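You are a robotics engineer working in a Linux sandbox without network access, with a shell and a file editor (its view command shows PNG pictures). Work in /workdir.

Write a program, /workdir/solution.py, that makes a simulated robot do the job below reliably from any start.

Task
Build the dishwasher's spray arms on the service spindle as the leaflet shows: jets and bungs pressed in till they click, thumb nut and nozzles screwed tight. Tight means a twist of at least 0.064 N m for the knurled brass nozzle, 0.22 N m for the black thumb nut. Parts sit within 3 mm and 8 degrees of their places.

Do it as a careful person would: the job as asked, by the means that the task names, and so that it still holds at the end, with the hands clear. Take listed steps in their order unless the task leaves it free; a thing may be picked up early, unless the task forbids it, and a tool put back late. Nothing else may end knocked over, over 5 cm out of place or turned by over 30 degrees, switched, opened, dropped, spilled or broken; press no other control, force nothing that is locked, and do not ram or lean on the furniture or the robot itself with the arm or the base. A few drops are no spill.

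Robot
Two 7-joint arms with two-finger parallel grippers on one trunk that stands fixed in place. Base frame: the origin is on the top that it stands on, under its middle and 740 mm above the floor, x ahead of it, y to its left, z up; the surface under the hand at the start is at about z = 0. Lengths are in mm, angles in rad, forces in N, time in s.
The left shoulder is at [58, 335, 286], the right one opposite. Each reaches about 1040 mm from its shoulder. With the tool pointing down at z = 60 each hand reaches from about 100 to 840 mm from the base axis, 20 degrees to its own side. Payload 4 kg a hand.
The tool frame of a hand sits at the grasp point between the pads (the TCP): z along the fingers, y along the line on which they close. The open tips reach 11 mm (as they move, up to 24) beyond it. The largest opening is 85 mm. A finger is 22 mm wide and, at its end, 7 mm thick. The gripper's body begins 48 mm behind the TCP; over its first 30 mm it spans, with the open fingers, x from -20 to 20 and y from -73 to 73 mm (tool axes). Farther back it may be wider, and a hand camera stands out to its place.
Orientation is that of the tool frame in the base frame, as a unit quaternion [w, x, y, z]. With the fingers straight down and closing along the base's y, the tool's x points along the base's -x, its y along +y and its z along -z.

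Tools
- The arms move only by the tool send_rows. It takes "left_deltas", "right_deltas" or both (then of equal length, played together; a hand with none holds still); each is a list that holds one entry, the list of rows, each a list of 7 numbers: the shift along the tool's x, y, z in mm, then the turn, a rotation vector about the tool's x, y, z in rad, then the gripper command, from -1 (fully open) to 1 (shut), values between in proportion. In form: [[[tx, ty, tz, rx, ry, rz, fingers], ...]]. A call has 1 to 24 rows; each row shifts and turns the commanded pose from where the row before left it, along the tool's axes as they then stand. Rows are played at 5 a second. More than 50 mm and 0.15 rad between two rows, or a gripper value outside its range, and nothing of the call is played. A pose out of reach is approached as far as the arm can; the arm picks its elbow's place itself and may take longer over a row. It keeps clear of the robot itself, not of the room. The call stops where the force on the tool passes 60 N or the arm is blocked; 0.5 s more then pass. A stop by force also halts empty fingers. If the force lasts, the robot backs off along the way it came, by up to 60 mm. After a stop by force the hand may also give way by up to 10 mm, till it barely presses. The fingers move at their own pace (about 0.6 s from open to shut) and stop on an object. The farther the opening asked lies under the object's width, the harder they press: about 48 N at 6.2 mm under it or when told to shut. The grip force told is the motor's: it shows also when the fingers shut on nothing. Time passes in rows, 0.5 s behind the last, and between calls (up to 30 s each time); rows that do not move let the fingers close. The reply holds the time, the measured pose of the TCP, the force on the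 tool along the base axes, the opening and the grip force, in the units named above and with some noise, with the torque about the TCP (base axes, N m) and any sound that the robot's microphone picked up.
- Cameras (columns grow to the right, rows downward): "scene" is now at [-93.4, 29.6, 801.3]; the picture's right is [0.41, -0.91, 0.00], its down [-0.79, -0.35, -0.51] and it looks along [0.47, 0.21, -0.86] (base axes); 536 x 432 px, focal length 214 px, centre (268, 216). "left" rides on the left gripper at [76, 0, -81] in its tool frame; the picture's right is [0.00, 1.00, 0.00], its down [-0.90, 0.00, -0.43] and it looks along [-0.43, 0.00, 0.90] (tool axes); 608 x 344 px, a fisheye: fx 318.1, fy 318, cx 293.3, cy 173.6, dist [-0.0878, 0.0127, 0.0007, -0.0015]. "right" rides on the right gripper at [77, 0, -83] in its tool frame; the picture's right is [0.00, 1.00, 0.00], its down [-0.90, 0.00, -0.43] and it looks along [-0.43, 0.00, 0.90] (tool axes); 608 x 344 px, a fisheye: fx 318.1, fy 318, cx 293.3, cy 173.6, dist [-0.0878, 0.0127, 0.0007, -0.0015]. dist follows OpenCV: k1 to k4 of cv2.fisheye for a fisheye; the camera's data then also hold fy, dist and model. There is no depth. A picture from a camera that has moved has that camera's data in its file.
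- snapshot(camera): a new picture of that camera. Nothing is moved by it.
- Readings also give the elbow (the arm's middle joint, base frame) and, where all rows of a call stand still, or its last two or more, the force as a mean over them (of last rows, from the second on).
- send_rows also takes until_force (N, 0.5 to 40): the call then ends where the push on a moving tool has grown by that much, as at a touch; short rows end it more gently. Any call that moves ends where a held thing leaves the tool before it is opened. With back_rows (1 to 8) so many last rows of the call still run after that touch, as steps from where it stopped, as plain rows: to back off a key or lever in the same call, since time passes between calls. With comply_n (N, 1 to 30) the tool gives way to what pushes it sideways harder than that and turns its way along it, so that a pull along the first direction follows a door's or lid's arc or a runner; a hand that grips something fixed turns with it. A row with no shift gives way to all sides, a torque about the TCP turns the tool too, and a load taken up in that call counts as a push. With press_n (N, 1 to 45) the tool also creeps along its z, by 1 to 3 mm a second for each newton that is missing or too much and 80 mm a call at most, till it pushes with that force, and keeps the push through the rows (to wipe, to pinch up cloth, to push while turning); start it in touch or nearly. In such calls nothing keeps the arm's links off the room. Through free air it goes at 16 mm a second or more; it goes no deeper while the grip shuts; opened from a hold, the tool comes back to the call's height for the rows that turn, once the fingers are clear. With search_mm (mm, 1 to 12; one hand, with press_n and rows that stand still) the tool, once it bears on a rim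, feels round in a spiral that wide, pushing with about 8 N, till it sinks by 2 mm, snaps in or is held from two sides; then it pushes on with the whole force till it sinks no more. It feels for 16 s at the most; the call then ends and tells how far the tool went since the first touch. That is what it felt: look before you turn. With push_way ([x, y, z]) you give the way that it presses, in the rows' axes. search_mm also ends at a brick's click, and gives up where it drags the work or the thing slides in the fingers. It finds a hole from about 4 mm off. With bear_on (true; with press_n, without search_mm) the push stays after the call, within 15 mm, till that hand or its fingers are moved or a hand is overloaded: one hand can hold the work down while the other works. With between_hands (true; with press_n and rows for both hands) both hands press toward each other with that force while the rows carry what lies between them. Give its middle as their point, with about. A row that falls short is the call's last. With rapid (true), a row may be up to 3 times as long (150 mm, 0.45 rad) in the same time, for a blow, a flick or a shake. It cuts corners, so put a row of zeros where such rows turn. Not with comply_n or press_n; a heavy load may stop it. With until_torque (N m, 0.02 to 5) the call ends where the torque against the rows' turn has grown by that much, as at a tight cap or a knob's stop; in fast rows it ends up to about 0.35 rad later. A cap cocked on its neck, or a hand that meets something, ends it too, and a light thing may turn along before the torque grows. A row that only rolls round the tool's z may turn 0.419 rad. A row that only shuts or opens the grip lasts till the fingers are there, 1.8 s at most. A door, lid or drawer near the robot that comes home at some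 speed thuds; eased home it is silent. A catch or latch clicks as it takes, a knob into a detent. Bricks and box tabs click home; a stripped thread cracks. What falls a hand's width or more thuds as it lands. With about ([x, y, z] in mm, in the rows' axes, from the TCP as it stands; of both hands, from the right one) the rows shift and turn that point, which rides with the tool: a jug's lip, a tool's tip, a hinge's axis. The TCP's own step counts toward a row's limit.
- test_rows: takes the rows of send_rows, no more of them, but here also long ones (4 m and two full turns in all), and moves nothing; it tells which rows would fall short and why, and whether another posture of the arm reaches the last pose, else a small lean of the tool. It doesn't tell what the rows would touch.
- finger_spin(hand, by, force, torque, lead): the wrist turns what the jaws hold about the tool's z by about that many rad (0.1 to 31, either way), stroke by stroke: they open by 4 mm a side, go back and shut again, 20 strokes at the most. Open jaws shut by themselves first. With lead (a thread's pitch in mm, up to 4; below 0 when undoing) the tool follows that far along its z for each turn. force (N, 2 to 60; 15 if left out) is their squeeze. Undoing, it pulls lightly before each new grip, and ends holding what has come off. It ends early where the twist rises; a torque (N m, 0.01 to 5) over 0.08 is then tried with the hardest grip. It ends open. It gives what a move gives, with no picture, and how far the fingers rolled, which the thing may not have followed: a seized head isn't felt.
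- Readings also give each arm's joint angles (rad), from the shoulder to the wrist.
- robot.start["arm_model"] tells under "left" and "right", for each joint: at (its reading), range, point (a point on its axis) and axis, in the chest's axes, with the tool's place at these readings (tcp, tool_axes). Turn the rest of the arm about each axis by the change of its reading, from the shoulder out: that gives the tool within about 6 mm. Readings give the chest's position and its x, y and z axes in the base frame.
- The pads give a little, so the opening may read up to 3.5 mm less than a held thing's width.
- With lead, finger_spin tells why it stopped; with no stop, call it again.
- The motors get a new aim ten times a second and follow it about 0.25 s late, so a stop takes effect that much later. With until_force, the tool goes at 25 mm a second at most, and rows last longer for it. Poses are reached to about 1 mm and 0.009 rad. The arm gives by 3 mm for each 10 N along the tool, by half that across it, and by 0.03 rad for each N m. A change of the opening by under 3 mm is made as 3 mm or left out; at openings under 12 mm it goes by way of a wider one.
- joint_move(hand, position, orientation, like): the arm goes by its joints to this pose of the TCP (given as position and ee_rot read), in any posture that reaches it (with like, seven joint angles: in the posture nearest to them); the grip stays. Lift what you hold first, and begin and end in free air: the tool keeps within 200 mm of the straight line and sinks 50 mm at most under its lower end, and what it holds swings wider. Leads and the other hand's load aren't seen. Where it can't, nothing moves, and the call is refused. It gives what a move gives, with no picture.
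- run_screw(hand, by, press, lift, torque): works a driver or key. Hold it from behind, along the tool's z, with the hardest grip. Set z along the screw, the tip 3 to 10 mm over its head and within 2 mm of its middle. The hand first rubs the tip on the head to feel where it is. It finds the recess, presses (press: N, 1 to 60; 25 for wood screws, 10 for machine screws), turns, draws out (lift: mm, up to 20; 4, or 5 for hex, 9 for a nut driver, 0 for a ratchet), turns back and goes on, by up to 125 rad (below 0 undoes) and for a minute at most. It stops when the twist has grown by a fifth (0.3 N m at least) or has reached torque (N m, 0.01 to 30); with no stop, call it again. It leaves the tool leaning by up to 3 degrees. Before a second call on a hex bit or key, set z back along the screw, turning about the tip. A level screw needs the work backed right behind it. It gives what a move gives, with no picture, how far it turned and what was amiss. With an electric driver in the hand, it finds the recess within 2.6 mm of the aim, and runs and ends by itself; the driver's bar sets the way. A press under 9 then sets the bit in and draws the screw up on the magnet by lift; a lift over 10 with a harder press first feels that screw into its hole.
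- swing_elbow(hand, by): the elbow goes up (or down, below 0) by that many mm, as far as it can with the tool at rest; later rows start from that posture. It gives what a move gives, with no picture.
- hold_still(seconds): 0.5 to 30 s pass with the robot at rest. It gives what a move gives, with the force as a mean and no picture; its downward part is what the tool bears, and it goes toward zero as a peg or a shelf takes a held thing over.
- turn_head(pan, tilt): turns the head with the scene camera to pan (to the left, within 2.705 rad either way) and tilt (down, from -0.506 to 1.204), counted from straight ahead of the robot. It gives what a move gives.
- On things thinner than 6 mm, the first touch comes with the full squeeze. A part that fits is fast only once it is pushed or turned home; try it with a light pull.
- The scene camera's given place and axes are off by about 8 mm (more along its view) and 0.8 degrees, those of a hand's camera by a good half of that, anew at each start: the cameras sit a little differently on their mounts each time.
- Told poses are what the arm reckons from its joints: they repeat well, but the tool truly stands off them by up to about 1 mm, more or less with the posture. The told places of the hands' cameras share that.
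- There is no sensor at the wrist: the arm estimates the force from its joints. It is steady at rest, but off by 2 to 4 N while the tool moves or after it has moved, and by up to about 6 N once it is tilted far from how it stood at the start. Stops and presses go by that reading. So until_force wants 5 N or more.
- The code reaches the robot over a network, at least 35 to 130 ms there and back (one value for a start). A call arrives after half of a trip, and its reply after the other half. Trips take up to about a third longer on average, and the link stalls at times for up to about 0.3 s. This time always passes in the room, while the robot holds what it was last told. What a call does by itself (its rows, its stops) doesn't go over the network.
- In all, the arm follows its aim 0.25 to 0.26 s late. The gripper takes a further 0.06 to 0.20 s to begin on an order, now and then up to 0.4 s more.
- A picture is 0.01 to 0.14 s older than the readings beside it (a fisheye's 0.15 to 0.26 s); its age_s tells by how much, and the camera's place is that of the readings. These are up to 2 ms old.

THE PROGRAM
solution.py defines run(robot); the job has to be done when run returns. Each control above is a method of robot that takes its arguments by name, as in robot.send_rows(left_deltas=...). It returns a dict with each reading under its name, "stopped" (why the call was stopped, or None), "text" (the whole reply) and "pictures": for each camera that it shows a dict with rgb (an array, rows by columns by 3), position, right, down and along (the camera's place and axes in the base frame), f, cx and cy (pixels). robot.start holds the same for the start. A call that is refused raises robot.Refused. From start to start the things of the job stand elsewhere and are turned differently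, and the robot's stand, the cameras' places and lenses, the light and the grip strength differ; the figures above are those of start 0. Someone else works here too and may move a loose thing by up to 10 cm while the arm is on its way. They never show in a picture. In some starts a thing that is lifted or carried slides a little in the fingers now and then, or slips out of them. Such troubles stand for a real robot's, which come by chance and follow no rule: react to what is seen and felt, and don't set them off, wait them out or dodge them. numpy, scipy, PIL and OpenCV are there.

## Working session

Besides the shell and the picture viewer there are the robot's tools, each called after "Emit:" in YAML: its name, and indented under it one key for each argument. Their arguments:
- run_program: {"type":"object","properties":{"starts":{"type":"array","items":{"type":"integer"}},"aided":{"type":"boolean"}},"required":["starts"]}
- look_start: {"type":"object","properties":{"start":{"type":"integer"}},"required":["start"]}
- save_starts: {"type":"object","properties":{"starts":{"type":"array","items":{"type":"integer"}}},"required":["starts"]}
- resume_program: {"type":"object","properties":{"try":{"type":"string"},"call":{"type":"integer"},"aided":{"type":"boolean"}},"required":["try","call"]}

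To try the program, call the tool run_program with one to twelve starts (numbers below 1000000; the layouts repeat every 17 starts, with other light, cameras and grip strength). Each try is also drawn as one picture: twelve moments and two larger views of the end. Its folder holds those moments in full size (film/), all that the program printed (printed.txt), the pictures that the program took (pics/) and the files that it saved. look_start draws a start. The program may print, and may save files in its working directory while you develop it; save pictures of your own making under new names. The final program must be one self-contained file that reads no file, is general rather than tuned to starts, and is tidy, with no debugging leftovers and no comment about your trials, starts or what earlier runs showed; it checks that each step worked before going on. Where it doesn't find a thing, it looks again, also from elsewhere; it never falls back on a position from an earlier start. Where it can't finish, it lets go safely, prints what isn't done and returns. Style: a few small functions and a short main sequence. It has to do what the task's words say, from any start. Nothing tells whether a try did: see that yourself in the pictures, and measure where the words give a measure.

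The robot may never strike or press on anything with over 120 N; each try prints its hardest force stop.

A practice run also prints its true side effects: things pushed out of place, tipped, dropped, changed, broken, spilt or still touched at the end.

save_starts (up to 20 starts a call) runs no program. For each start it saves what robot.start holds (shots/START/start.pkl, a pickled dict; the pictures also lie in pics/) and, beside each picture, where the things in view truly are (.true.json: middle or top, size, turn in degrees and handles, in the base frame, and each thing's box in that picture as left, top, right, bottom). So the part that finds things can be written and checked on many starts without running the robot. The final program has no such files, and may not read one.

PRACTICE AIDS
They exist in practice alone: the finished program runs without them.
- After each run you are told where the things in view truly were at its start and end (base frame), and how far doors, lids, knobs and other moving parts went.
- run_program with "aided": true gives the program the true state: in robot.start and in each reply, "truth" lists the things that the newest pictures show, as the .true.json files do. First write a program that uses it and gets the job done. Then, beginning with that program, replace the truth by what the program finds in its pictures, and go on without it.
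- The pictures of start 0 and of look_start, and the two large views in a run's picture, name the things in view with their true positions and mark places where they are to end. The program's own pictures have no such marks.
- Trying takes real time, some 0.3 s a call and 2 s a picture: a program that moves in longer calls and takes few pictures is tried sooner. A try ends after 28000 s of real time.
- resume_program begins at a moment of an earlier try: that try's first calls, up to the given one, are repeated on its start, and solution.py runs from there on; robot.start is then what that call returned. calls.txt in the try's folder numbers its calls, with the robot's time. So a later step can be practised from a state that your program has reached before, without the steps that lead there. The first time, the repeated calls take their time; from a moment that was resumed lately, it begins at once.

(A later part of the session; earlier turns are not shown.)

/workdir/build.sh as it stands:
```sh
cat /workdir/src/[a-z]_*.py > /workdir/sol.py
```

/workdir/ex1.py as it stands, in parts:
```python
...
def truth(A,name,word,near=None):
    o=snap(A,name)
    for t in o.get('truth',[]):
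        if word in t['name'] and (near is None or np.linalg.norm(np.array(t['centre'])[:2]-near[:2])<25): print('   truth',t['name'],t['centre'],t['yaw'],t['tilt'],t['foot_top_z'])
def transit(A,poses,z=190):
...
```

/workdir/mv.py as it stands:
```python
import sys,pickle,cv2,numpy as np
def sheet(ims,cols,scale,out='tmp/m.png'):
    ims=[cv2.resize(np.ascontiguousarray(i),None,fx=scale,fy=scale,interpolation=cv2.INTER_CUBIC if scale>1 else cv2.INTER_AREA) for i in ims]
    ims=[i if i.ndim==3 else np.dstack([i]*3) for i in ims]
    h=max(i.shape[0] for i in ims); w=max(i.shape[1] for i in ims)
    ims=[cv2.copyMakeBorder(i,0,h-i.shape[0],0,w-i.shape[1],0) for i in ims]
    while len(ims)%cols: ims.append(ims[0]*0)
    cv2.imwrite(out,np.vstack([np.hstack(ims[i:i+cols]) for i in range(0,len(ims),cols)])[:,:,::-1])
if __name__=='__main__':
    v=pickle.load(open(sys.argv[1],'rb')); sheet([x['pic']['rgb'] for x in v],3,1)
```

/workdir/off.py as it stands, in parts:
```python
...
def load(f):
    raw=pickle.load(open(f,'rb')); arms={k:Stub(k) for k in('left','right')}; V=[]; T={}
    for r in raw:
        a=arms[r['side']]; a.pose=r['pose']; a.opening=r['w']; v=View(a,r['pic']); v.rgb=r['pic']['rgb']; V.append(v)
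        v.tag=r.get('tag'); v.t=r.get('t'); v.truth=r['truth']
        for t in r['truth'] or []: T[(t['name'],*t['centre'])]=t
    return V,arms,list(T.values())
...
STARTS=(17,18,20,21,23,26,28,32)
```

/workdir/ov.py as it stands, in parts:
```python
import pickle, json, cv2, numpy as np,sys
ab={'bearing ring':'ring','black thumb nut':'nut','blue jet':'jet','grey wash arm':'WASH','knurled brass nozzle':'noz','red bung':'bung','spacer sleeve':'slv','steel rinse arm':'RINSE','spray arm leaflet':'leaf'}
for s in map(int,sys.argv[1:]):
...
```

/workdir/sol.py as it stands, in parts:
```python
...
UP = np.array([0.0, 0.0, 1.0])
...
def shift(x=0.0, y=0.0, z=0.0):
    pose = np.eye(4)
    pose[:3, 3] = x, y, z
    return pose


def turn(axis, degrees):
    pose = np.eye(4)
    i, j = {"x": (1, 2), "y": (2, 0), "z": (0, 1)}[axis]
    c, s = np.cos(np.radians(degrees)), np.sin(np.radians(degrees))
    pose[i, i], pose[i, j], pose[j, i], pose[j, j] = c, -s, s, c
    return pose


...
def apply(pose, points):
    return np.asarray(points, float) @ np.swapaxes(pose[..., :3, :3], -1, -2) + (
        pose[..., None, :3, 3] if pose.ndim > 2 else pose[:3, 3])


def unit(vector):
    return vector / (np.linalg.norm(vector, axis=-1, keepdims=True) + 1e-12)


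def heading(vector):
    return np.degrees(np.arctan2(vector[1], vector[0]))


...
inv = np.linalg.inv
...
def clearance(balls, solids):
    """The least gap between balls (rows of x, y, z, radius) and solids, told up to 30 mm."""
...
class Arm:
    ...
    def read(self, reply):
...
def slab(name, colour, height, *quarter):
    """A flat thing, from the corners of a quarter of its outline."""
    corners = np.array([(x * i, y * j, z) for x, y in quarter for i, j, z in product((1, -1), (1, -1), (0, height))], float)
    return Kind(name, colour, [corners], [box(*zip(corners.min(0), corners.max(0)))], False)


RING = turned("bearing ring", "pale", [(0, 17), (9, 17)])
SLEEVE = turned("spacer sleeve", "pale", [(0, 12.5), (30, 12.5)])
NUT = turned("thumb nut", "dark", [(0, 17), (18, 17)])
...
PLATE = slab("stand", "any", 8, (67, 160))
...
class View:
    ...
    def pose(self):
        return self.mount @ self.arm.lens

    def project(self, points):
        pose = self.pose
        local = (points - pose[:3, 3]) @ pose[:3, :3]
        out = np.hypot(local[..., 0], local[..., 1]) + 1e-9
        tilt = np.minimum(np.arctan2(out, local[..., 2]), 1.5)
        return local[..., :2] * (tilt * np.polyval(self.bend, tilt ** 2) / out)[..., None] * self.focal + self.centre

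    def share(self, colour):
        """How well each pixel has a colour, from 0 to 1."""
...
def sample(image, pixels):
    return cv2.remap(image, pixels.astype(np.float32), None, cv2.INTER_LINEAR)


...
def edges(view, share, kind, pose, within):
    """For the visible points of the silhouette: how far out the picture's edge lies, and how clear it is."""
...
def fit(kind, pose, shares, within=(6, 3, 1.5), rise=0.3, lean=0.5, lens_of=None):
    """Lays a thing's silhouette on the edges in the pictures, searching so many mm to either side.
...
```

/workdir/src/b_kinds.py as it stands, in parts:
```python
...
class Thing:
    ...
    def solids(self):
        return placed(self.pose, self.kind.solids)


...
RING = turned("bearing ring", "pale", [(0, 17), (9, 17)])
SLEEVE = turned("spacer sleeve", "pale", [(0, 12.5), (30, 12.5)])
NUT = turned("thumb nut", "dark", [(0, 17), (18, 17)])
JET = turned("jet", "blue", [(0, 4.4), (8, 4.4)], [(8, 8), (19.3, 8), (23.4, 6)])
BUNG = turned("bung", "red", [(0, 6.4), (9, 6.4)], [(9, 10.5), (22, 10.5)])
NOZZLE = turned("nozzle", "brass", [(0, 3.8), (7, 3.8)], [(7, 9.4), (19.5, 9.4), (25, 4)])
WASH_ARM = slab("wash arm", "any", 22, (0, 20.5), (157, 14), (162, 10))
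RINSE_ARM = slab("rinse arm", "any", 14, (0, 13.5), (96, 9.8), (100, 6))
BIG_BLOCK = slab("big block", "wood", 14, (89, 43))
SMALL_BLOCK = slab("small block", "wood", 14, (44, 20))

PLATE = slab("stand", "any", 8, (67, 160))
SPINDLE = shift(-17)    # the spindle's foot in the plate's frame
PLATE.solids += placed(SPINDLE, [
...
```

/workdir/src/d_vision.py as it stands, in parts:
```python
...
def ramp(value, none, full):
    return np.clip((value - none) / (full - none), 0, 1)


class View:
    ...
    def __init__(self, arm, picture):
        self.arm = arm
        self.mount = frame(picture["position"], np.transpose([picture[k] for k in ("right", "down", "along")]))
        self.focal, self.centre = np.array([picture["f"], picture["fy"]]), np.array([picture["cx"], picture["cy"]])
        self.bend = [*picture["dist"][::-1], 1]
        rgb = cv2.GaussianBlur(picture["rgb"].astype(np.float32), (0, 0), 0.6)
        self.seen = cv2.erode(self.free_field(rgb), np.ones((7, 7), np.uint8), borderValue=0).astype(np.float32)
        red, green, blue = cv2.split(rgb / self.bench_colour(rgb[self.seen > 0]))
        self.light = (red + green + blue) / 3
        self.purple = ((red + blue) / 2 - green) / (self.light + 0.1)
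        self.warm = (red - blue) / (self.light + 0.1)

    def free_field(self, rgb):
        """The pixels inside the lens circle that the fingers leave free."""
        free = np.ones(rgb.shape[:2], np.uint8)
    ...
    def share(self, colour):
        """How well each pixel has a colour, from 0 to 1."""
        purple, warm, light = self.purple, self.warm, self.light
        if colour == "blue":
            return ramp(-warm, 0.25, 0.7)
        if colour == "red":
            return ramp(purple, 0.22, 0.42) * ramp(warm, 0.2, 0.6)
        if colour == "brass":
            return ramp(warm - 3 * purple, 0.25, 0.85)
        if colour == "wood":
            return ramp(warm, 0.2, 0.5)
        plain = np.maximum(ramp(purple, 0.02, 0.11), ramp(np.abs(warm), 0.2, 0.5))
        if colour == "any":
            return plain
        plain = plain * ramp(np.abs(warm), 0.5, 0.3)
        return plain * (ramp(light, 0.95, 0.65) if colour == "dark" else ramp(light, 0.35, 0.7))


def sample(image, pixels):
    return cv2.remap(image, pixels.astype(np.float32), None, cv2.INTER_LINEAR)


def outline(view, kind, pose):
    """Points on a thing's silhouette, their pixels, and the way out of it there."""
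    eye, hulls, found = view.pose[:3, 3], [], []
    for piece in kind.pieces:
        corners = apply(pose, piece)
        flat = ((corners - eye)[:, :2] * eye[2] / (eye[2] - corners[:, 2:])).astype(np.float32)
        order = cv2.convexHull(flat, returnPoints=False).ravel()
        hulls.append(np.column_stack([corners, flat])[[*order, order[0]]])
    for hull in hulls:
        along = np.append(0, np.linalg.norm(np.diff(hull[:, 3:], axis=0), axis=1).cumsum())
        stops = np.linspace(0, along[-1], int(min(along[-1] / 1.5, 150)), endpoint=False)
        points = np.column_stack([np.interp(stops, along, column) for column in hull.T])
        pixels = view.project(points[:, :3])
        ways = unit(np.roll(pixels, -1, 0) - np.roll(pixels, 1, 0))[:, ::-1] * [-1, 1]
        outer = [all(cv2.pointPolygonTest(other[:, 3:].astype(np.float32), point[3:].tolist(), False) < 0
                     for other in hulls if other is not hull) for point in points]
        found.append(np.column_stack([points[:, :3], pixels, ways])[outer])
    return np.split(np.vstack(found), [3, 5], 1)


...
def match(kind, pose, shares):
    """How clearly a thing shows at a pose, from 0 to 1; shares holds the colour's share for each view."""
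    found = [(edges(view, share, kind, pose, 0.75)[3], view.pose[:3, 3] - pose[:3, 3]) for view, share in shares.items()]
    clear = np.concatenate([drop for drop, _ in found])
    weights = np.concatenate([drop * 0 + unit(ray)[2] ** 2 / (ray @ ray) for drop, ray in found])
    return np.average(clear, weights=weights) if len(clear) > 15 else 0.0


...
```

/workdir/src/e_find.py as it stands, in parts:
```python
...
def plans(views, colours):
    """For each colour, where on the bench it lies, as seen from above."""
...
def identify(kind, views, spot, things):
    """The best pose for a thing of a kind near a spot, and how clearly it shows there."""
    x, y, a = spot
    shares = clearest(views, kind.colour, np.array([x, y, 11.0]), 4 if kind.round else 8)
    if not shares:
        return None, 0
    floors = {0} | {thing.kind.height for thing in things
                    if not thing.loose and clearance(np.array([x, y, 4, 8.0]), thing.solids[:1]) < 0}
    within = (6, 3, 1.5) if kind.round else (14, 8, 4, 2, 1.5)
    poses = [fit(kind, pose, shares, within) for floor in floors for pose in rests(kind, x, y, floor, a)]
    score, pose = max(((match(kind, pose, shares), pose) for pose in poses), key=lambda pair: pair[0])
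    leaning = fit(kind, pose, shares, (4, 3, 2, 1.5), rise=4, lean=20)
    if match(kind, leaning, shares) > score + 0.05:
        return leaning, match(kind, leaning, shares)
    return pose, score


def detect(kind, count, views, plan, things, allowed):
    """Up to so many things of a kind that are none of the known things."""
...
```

View /workdir/tmp/m.png

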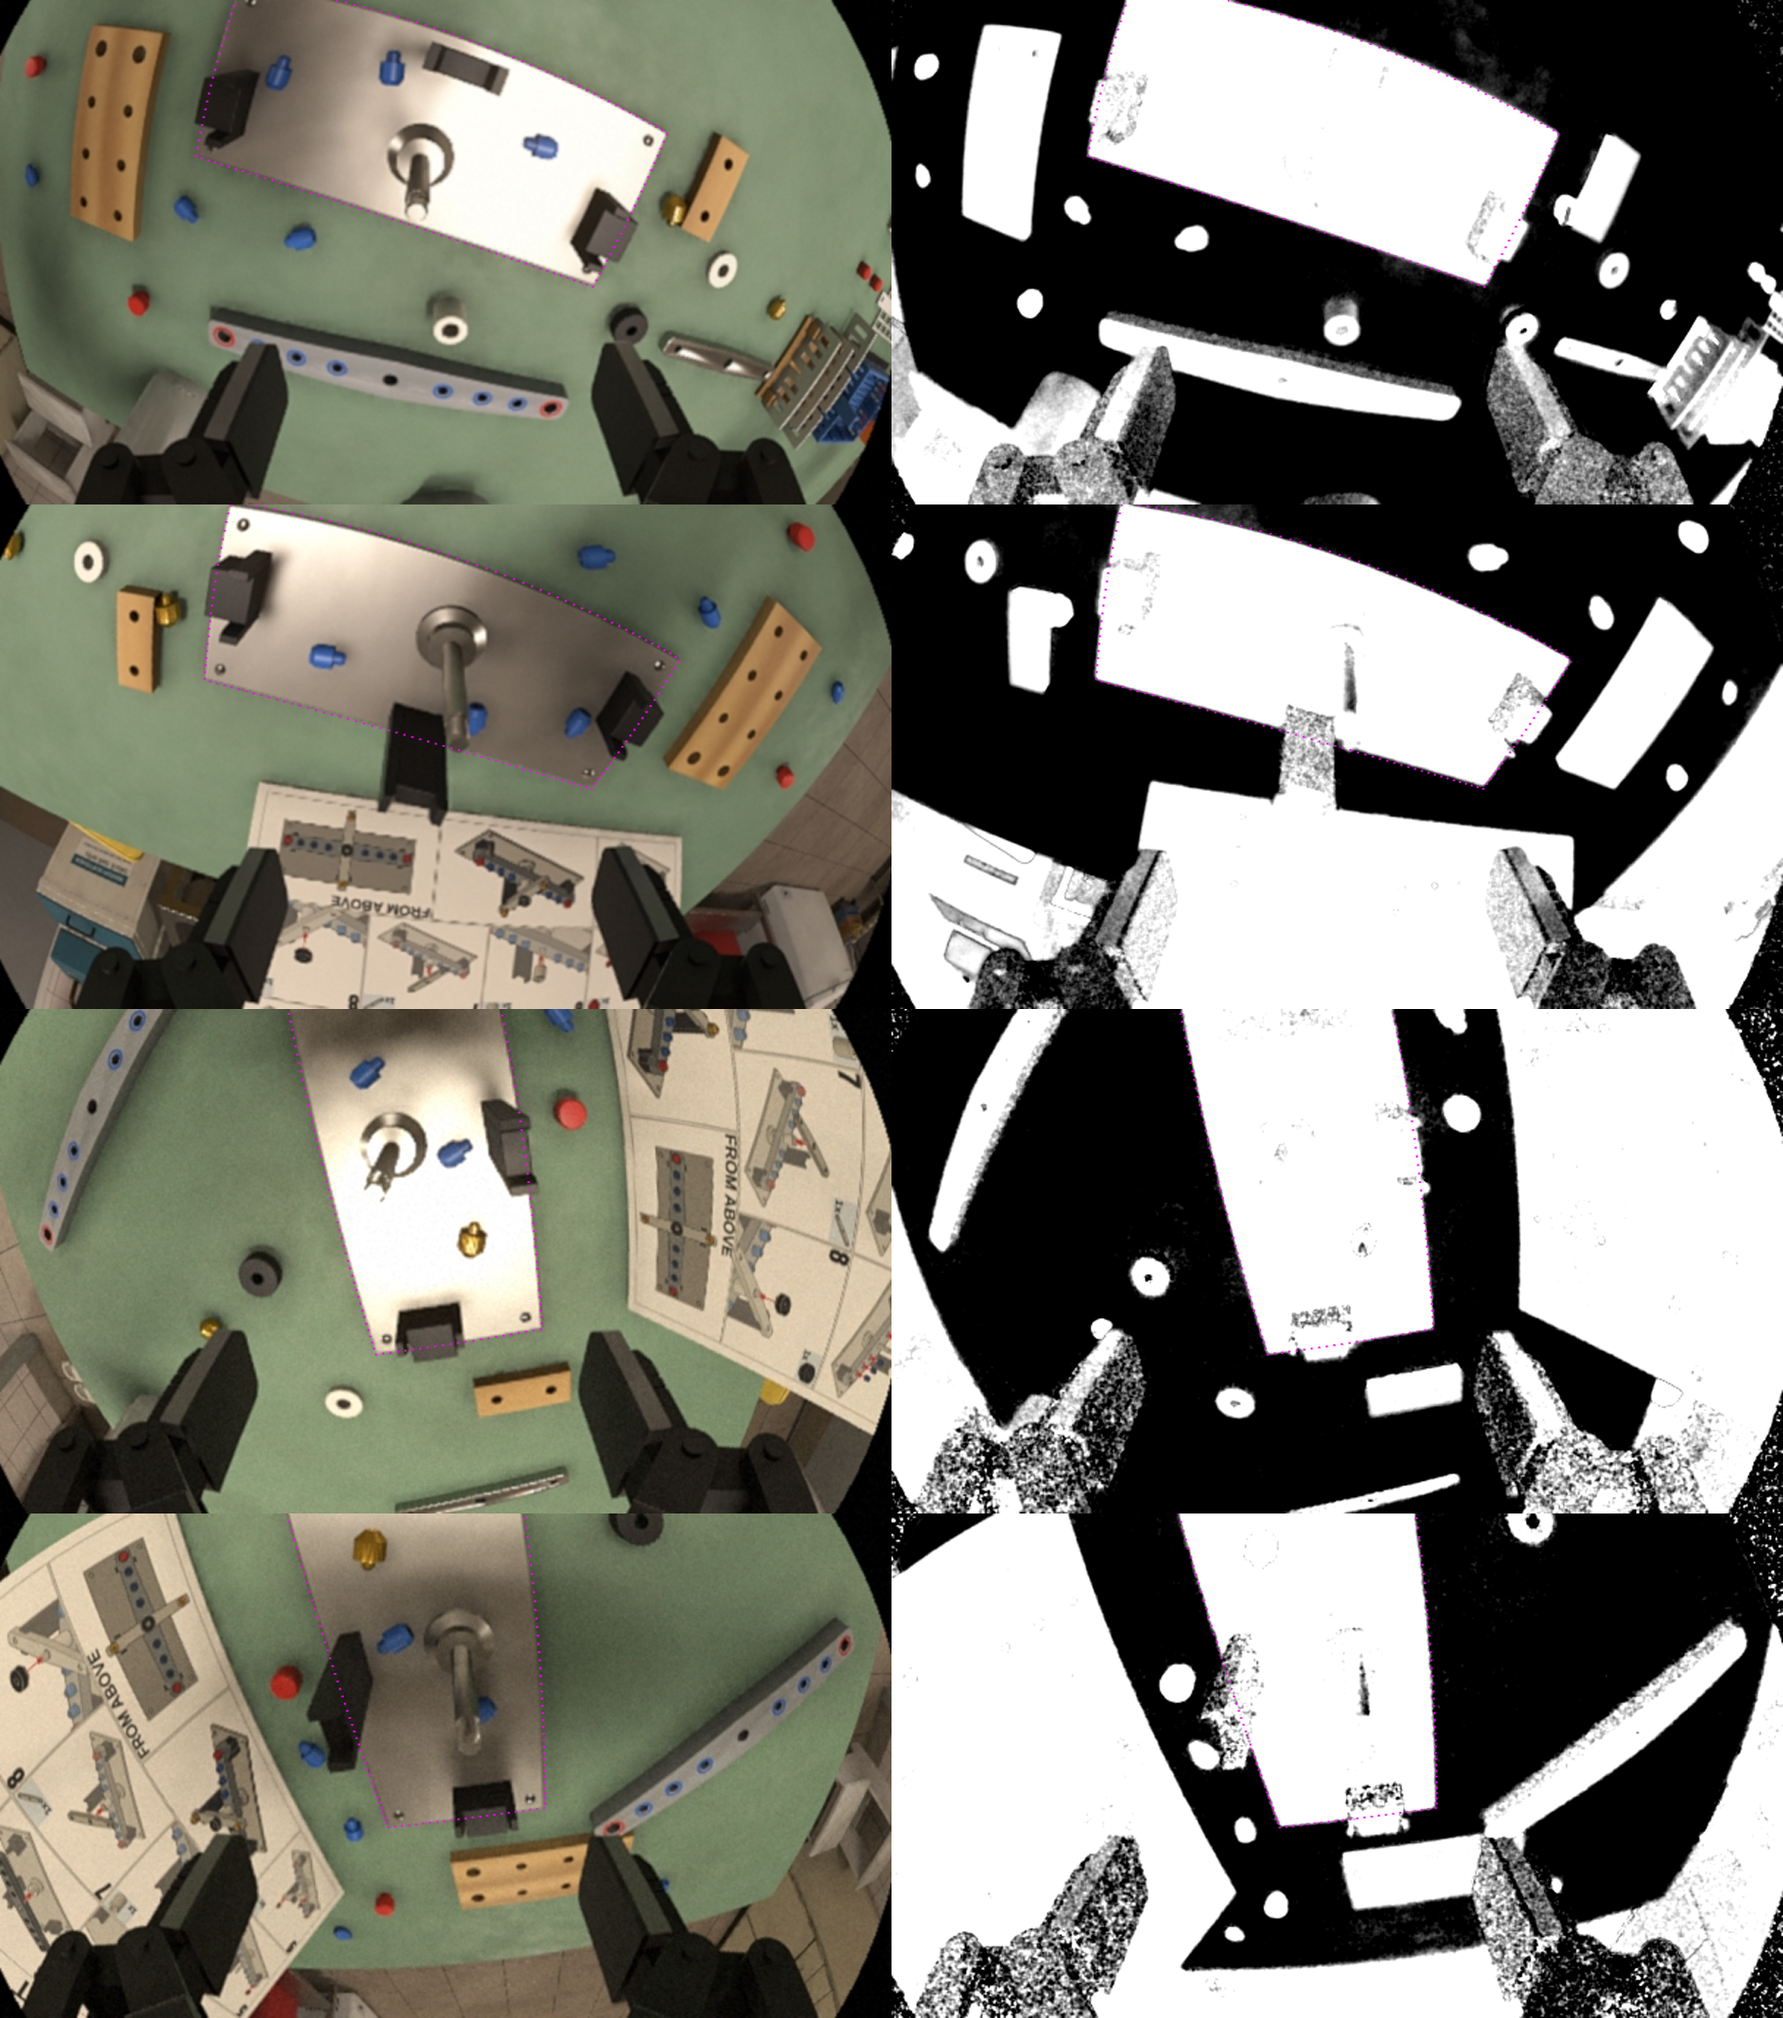

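```bash
cd /workdir && cat > tmp/cal.py <<'E'
import sys; sys.path.insert(0,'/workdir')
from off import *
Y={17:(390,320),18:(390,170),20:(390,70),21:(390,70),23:(340,620),26:(390,570),28:(390,70),32:(390,370)}
def cal(s):
    V,arms,T=load(f'runs/023_start{s}/views.pkl'); p0=shift(Y[s][0]+17,Y[s][1]); 
    for k in arms:
        vs=[v for v in V if v.arm is arms[k] and v.tag in('survey','cal')]
        if len(vs)<6: V=[v for v in V if v.arm is not arms[k]]; continue
        p=fit(PLATE,p0,{v:v.share('any') for v in vs},(12,8,5,3,2,1.5,1.5),rise=.01,lean=.01,lens_of=arms[k]); arms[k].plate=p
    return V,arms,T
E
cat > tmp/t5.py <<'E'
import sys; sys.path.insert(0,'/workdir'); sys.path.insert(0,'/workdir/tmp')
from cal import *
from collections import defaultdict
S=defaultdict(list)
for s in STARTS:
    V,arms,T=cal(s)
    for v in V:
        eye=v.pose[:3,3]
        def put(name,pts):
            px=v.project(np.array(pts,float)[None]); ok=sample(v.seen,px)[0]>.99
            if ok.sum()>2 and unit(eye-pts[0])[2]>.7: S[name].append([np.median(sample(c,px)[0][ok]) for c in (v.purple,v.warm,v.light)])
        for t in v.truth:
            c=np.array(t['centre'],float); n=t['name']; top=t['foot_top_z'][1]; a=np.radians(np.arange(0,360,20)); ring=np.c_[np.cos(a),np.sin(a),0*a]
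            to=unit((eye-c)*[1,1,0])
            if n in('bearing ring','spacer sleeve','black thumb nut') and t['tilt']==0:
                r=t['size'][0]/2; put(n+' top',c*[1,1,0]+UP*top+ring*(r+6.5)/2)
                if np.hypot(*(eye-c)[:2])>0.45*eye[2]: put(n+' side',c*[1,1,0]+to*r+np.outer(np.linspace(.3,.7,5),UP*top))
                put('bench',c*[1,1,0]+ring*(r+14))
            if ' arm' in n and 'leaf' not in n and t['tilt']==0:
                P=shift(*c[:2])@turn('z',t['yaw']); L=t['size'][0]/2
                for x in(-.6,-.2,.2,.6): put(n+' top',apply(P,[[x*L+d,0,top] for d in(-3,0,3)]))
                l=apply(inv(P),eye)
                if abs(l[1])>.45*l[2]: put(n+' side',apply(P,[[d,np.sign(l[1])*t['size'][1]/2,top/2] for d in(-20,0,20)]))
            if any(k in n for k in('jet','bung','nozzle')): put(n,c+UP*7+ring*3)
        for x,y in product((-55,50),(-100,-50,50,100)): put('plate',apply(v.arm.plate,[[x+d,y,8] for d in(-5,0,5)]))
for k in sorted(S):
    a=np.array(S[k]); print('%-26s %4d'%(k,len(a)),*[np.percentile(a[:,i],[2,15,50,85,98]) for i in range(3)])
E
python3 tmp/t5.py
```

```text
bearing ring side            61 [0.04 0.06 0.09 0.11 0.13] [-0.01  0.05  0.09  0.12  0.14] [0.46 0.63 0.81 1.08 1.25]
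bearing ring top             80 [0.1  0.12 0.14 0.14 0.15] [-0.18 -0.11  0.01  0.07  0.13] [0.9  1.39 1.63 1.8  1.95]
bench                       284 [-0.02 -0.01  0.    0.01  0.02] [-0.01 -0.01  0.    0.01  0.03] [0.47 0.73 0.92 1.01 1.09]
black thumb nut side         65 [-0.05 -0.02  0.    0.03  0.09] [0.02 0.06 0.1  0.15 0.2 ] [0.09 0.14 0.17 0.2  0.32]
black thumb nut top          82 [0.09 0.11 0.13 0.14 0.15] [0.03 0.04 0.05 0.07 0.11] [0.19 0.31 0.46 0.61 0.86]
blue jet                    566 [0.14 0.24 0.26 0.28 0.29] [-1.02 -0.95 -0.81 -0.65 -0.14] [0.42 0.63 0.85 1.02 1.18]
grey wash arm side           31 [0.03 0.05 0.06 0.08 0.11] [-0.02 -0.    0.01  0.02  0.03] [0.35 0.38 0.43 0.5  0.58]
grey wash arm top           205 [0.14 0.14 0.15 0.16 0.17] [-0.12 -0.05 -0.03 -0.01  0.01] [0.74 0.98 1.14 1.25 1.41]
knurled brass nozzle        196 [-0.06 -0.04 -0.01  0.04  0.1 ] [0.14 0.41 0.74 1.02 1.1 ] [0.39 0.6  0.9  1.22 1.41]
plate                      1007 [0.11 0.13 0.14 0.15 0.18] [-0.23 -0.14  0.07  0.12  0.16] [0.47 0.76 1.26 1.84 2.15]
red bung                    144 [0.38 0.5  0.62 0.67 0.7 ] [0.57 0.87 1.23 1.39 1.45] [0.43 0.65 0.77 1.   1.25]
spacer sleeve side           58 [0.02 0.04 0.06 0.09 0.11] [0.08 0.09 0.1  0.12 0.16] [0.51 0.59 0.69 0.81 0.96]
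spacer sleeve top            74 [0.06 0.12 0.13 0.14 0.15] [-0.15 -0.09  0.01  0.07  0.12] [0.84 1.26 1.53 1.75 1.92]
steel rinse arm side         17 [-0.04 -0.03 -0.01  0.01  0.01] [0.04 0.06 0.07 0.09 0.1 ] [0.35 0.46 0.52 0.55 0.63]
steel rinse arm top         222 [0.12 0.12 0.14 0.15 0.16] [-0.16 -0.08  0.08  0.15  0.2 ] [0.52 0.64 1.02 1.54 1.86]
```

```bash
cd /workdir && python3 - <<'E'
import re
p='src/d_vision.py'; s=open(p).read()
s=s.replace('''        self.warm = (red - blue) / (self.light + 0.1)
''','''        self.warm = (red - blue) / (self.light + 0.1)
        self.bench = (1 - self.share("any")) * self.seen
        self.light /= (cv2.blur(self.light * self.bench, (61, 61)) + 0.03) / (cv2.blur(self.bench, (61, 61)) + 0.03)
''')
a=s.index('        plain = np.maximum(ramp(purple, 0.02'); b=s.index('def sample')
s=s[:a]+'''        if colour == "any":
            return np.maximum(ramp(purple, 0.02, 0.11), ramp(np.abs(warm), 0.2, 0.5))
        top = ramp(purple, 0.05, 0.125)
        if colour == "grey":
            return top
        return top * ramp(np.abs(warm), 0.5, 0.3) * (ramp(light, 1, 0.7) if colour == "black" else ramp(light, 0.8, 1.5))


'''+s[b:]
s=s.replace('''        corners = apply(pose, piece)
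        flat''','''        corners = apply(pose, piece)
        if kind.colour in ("grey", "white", "black") and abs(pose[2, 2]) > 0.8:
            corners = corners[(piece[:, 2] > 0) == (pose[2, 2] > 0)]    # the sides mirror the bench
        flat''')
open(p,'w').write(s)
p='src/b_kinds.py'; s=open(p).read()
s=s.replace('"pale"','"white"').replace('"dark"','"black"').replace('"any"','"grey"')
open(p,'w').write(s)
E
cat > tmp/t3.py <<'E'
import sys; sys.path.insert(0,'/workdir'); sys.path.insert(0,'/workdir/tmp')
from cal import *
for s in STARTS:
    V,arms,T=load(f'runs/023_start{s}/views.pkl'); p0=shift(Y[s][0]+17,Y[s][1])
    for k in arms:
        vs=[v for v in V if v.arm is arms[k] and v.tag in('survey','cal')]
        if len(vs)<4: continue
        for col in ('any','grey'):
            arms[k].lens=np.eye(4)
            sh={v:v.share(col) for v in vs}; p=fit(PLATE,p0@shift(2,-2),sh,(12,8,5,3,2,1.5,1.5),rise=.01,lean=.01,lens_of=arms[k]); print(s,'%5s %4s'%(k,col),len(vs),(p[:2,3]-p0[:2,3]),'%.2f'%heading(p[:3,0]),arms[k].lens[:3,3],np.degrees(Rotation.from_matrix(arms[k].lens[:3,:3]).as_rotvec()),'%.2f'%match(PLATE,p,sh))
E
python3 tmp/t3.py
```

```text
17  left  any 10 [-0.73  0.49] -0.00 [0.95 2.43 1.27] [-0.21  0.15  0.12] 0.64
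17  left grey 10 [-0.73  0.46] 0.01 [0.95 2.63 0.95] [-0.2   0.15  0.11] 0.71
17 right  any 4 [ 1.39 -0.15] -0.44 [-1.58 -2.22  5.74] [-0.24 -0.06  1.15] 0.66
17 right grey 4 [ 1.65 -0.36] -0.49 [-2.12 -1.92  6.02] [-0.23 -0.03  1.2 ] 0.63
18  left  any 10 [ 0.3  -0.43] 0.05 [-1.77 -2.01 -0.66] [-0.35 -0.22 -0.02] 0.64
18  left grey 10 [ 0.31 -0.52] 0.06 [-1.87 -2.03 -0.81] [-0.37 -0.21 -0.01] 0.70
18 right  any 8 [ 0.75 -1.37] 0.01 [0.72 1.48 5.65] [-0.2  -0.31  0.24] 0.65
18 right grey 8 [ 0.75 -1.32] 0.00 [0.94 1.6  5.67] [-0.19 -0.35  0.22] 0.69
20  left  any 10 [0.09 0.86] -0.01 [ 1.01 -2.41  0.68] [-0.42 -0.3   0.11] 0.62
20  left grey 10 [0.09 0.92] -0.03 [ 0.95 -2.21  0.42] [-0.41 -0.29  0.11] 0.65
20 right  any 8 [ 0.64 -0.6 ] -0.08 [ 2.56  1.44 -7.74] [-0.11  0.03  0.13] 0.67
20 right grey 8 [ 0.62 -0.72] -0.07 [ 2.62  1.62 -7.95] [-0.1   0.03  0.11] 0.67
21  left  any 10 [-0.04  1.75] -0.05 [ 1.5   1.57 -6.77] [-0.65 -0.26  0.09] 0.63
21  left grey 10 [-0.07  1.76] -0.07 [ 1.27  1.83 -7.09] [-0.63 -0.22  0.11] 0.66
21 right  any 8 [ 1.08 -1.9 ] -0.21 [2.37 1.29 2.38] [ 0.22 -0.06 -0.25] 0.63
21 right grey 8 [ 1.08 -2.01] -0.22 [2.34 1.37 2.24] [ 0.22 -0.05 -0.25] 0.65
23  left  any 10 [ 0.36 -0.32] 0.08 [0.23 0.13 2.94] [-0.4  -0.11 -0.29] 0.65
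23  left grey 10 [ 0.38 -0.6 ] 0.07 [0.35 0.19 2.89] [-0.4  -0.12 -0.29] 0.70
26  left  any 10 [ 0.51 -1.25] -0.01 [5.09 5.51 5.79] [-0.1  -0.31  0.1 ] 0.61
26  left grey 10 [ 0.54 -1.37] -0.00 [5.1  5.53 5.71] [-0.11 -0.31  0.1 ] 0.68
28  left  any 10 [0.84 1.23] 0.00 [ 0.24 -0.43 -9.39] [-0.19  0.57  0.19] 0.65
28  left grey 10 [0.81 1.24] -0.01 [ 0.16 -0.27 -9.75] [-0.19  0.58  0.19] 0.70
28 right  any 8 [ 0.62 -1.35] 0.07 [ 0.3   0.38 -2.4 ] [ 0.15 -0.03 -0.14] 0.67
28 right grey 8 [ 0.61 -1.44] 0.09 [ 0.4   0.51 -2.49] [ 0.16 -0.04 -0.16] 0.69
32  left  any 10 [-0.56  0.68] -0.05 [ 5.43  2.31 -0.55] [-0.31  0.01  0.31] 0.64
32  left grey 10 [-0.6   0.68] -0.06 [ 5.48  2.43 -0.88] [-0.31  0.    0.32] 0.70
```

```bash
cd /workdir && cat > tmp/t6.py <<'E'
import sys; sys.path.insert(0,'/workdir'); sys.path.insert(0,'/workdir/tmp')
from cal import *
D={s:load(f'runs/023_start{s}/views.pkl') for s in (18,20,21,26,28)}
for hx,hy,hz in ((67,160,8),(67.5,160,8),(66.5,160,8),(67,161,8),(67,159,8),(67,160,7),(67,160,9),(67.5,161,8),(66.5,159,8)):
    K=slab('stand','grey',hz,(hx,hy)); rms=[]; errs=[]; zs=[]
    for s,(V,arms,T) in D.items():
        p0=shift(Y[s][0]+17,Y[s][1])
        for k in arms:
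            vs=[v for v in V if v.arm is arms[k] and v.tag in('survey','cal')]
            if len(vs)<6: continue
            arms[k].lens=np.eye(4); sh={v:v.share('grey') for v in vs}; p=fit(K,p0,sh,(8,5,3,2,1.5,1.5),rise=.01,lean=.01,lens_of=arms[k])
            e=[edges(v,x,K,p,3) for v,x in sh.items()]; m=np.concatenate([a[2][a[3]>.6] for a in e]); rms.append(np.mean(np.minimum(np.abs(m-np.median(m)),1))); errs.append(p[:2,3]-p0[:2,3]); zs.append([arms[k].lens[2,3],np.median(m)])
    print(hx,hy,hz,'%.4f'%np.mean(rms),np.mean(zs,0),np.array(errs).T.round(1).tolist())
E
python3 tmp/t6.py
```

```text
67 160 8 0.3388 [-1.57 -0.14] [[0.3, 0.7, 0.1, 0.6, -0.1, 1.1, 0.5, 0.8, 0.6], [-0.5, -1.3, 0.9, -0.7, 1.8, -2.0, -1.4, 1.2, -1.4]]
67.5 160 8 0.3276 [-2.25 -0.44] [[0.3, 0.7, 0.1, 0.6, -0.0, 1.0, 0.6, 0.9, 0.6], [-1.7, -2.1, 2.0, -1.7, 2.9, -3.0, -2.1, 2.2, -2.3]]
66.5 160 8 0.3279 [-0.96  0.14] [[0.3, 0.8, 0.0, 0.6, -0.1, 1.1, 0.5, 0.8, 0.6], [-0.1, -0.6, 0.1, -0.0, 0.9, -1.4, -0.7, 0.3, -0.7]]
67 161 8 0.3016 [-1.65 -0.17] [[0.3, 0.7, 0.1, 0.6, -0.1, 1.1, 0.5, 0.8, 0.6], [-0.0, -0.3, -0.0, 0.1, 0.8, -1.3, -0.5, 0.1, -0.5]]
67 159 8 0.3267 [-1.85 -0.14] [[0.3, 0.7, 0.1, 0.6, -0.1, 1.1, 0.6, 0.8, 0.6], [-2.2, -2.6, 2.4, -2.2, 3.4, -3.5, -2.8, 2.7, -2.8]]
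67 160 7 0.3346 [-0.74 -0.14] [[0.4, 0.8, 0.1, 0.6, -0.0, 1.1, 0.5, 0.9, 0.6], [-0.6, -1.3, 1.0, -0.7, 1.8, -1.9, -1.3, 1.2, -1.4]]
67 160 9 0.3462 [-2.37 -0.11] [[0.2, 0.7, 0.0, 0.6, -0.1, 1.1, 0.6, 0.7, 0.6], [-0.3, -1.3, 0.9, -0.8, 1.7, -2.1, -1.3, 1.2, -1.5]]
67.5 161 8 0.3273 [-2.04 -0.44] [[0.3, 0.7, 0.1, 0.6, -0.0, 1.1, 0.5, 0.9, 0.6], [-0.1, -0.8, 0.6, -0.3, 1.4, -1.6, -0.8, 0.8, -1.0]]
66.5 159 8 0.3488 [-1.07  0.14] [[0.3, 0.8, 0.0, 0.6, -0.1, 1.1, 0.6, 0.8, 0.6], [-1.1, -1.7, 1.1, -1.2, 2.1, -2.4, -2.0, 1.6, -1.9]]
```

```bash
cd /workdir && sed -i 's/for hx,hy,hz in .*/for hx,hy,hz in ((67,161.5,8),(67,162,8),(66.5,161,8),(66.5,160.5,8),(67,161,7),(67.5,162,8),(67,161,6)):/' tmp/t6.py && python3 tmp/t6.py
```

```text
67 161.5 8 0.2830 [-1.86 -0.19] [[0.3, 0.7, 0.1, 0.6, -0.1, 1.0, 0.5, 0.8, 0.6], [0.1, -0.1, -0.2, 0.2, 0.7, -1.2, -0.4, -0.1, -0.3]]
67 162 8 0.2825 [-2.07 -0.22] [[0.3, 0.7, 0.1, 0.6, -0.1, 1.0, 0.6, 0.8, 0.6], [0.3, -0.0, -0.2, 0.3, 0.6, -1.0, -0.3, -0.2, -0.1]]
66.5 161 8 0.2926 [-1.42  0.06] [[0.3, 0.7, 0.0, 0.6, -0.1, 1.0, 0.5, 0.8, 0.6], [0.1, -0.2, -0.3, 0.2, 0.7, -1.2, -0.4, -0.1, -0.3]]
66.5 160.5 8 0.3070 [-1.15  0.08] [[0.3, 0.8, 0.0, 0.6, -0.1, 1.1, 0.5, 0.8, 0.6], [-0.0, -0.3, -0.2, 0.1, 0.8, -1.3, -0.5, -0.0, -0.5]]
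67 161 7 0.2976 [-0.84 -0.17] [[0.4, 0.8, 0.1, 0.6, -0.0, 1.1, 0.5, 0.9, 0.6], [-0.0, -0.3, -0.1, 0.1, 0.8, -1.3, -0.5, 0.1, -0.5]]
67.5 162 8 0.2795 [-2.29 -0.47] [[0.3, 0.7, 0.1, 0.6, -0.1, 1.0, 0.5, 0.8, 0.6], [0.1, -0.1, -0.2, 0.2, 0.7, -1.2, -0.4, -0.1, -0.3]]
67 161 6 0.2958 [-0.02 -0.19] [[0.4, 0.9, 0.2, 0.6, 0.0, 1.1, 0.5, 1.0, 0.6], [-0.0, -0.2, -0.1, 0.1, 0.8, -1.3, -0.4, 0.1, -0.4]]
```

```bash
cd /workdir && python3 - <<'E'
p='src/b_kinds.py'; s=open(p).read()
s=s.replace('8, (67, 160))','8, (67.5, 162))').replace('shift(-17) ','shift(-17.5) ')
open(p,'w').write(s)
p='src/e_find.py'; s=open(p).read()
a=s.index('    floors = {0}'); b=s.index('    within = ')
s=s[:a]+'''    inside = {thing.kind.height: -clearance(np.array([x, y, 4, 0.0]), [(m, h + [0, 0, 50], r) for m, h, r in thing.solids[:1]])
              for thing in things if not thing.loose}
    floors = [z for z, depth in inside.items() if depth > -3] + [0] * (max(inside.values(), default=0) < 10)
'''+s[b:]
s=s.replace('''    leaning = fit''','''    if not kind.round:
        return pose, score
    leaning = fit''')
open(p,'w').write(s)
E
sed -i 's/\[0\]+17,/[0]+17.5,/; s/v.share(.any.)/v.share("grey")/' tmp/cal.py
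cat > tmp/t7.py <<'E'
import sys; sys.path.insert(0,'/workdir'); sys.path.insert(0,'/workdir/tmp')
from cal import *
for s in map(int,sys.argv[1:]) if len(sys.argv)>1 else STARTS:
    V,arms,T=cal(s); t=time.time(); S=[v for v in V if v.tag in('survey','cal')]
    st=Thing(PLATE,arms['left'].plate,False)
    P=plans(S,'grey wood blue red brass black white'.split()); things=[st]; print('---',s,time.time()-t)
    for k,n in((BIG_BLOCK,1),(SMALL_BLOCK,1),(WASH_ARM,1),(RINSE_ARM,1),(JET,6),(BUNG,2),(NOZZLE,2),(RING,1),(SLEEVE,1),(NUT,1)):
        f=detect(k,n,S,P[k.colour],things,lambda x,y:abs(y-st.pose[1,3])<520 and x<620)
        for th in f: th.loose=k.colour!='wood'; print(cmp(th,T),'%.2f'%th.score)
        if len(f)<n: print('MISSING',k.name)
        things+=f
    print(time.time()-t)
E
python3 tmp/t7.py
```

```text
--- 17 0.3729076385498047Traceback (most recent call last):
  File "/workdir/tmp/t7.py", line 8, in <module>
    f=detect(k,n,S,P[k.colour],things,lambda x,y:abs(y-st.pose[1,3])<520 and x<620)
  File "/workdir/sol.py", line 665, in detect
    for pose, score in sorted((identify(kind, views, spot, things) for spot in places[:count + 3]), key=lambda pair: -pair[1]):
                       ~~~~~~^^^^^^^^^^^^^^^^^^^^^^^^^^^^^^^^^^^^^^^^^^^^^^^^^^^^^^^^^^^^^^^^^^^^^^^^^^^^^^^^^^^^^^^^^^^^^^^^^
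  File "/workdir/sol.py", line 665, in <genexpr>
    for pose, score in sorted((identify(kind, views, spot, things) for spot in places[:count + 3]), key=lambda pair: -pair[1]):
                               ~~~~~~~~^^^^^^^^^^^^^^^^^^^^^^^^^^^
  File "/workdir/sol.py", line 646, in identify
    floors = [z for z, depth in inside.items() if depth > -3] + [0] * (max(inside.values(), default=0) < 10)
                                                                ~~~~^~~~~~~~~~~~~~~~~~~~~~~~~~~~~~~~~~~~~~~~
TypeError: can't multiply sequence by non-int of type 'numpy.bool'
```

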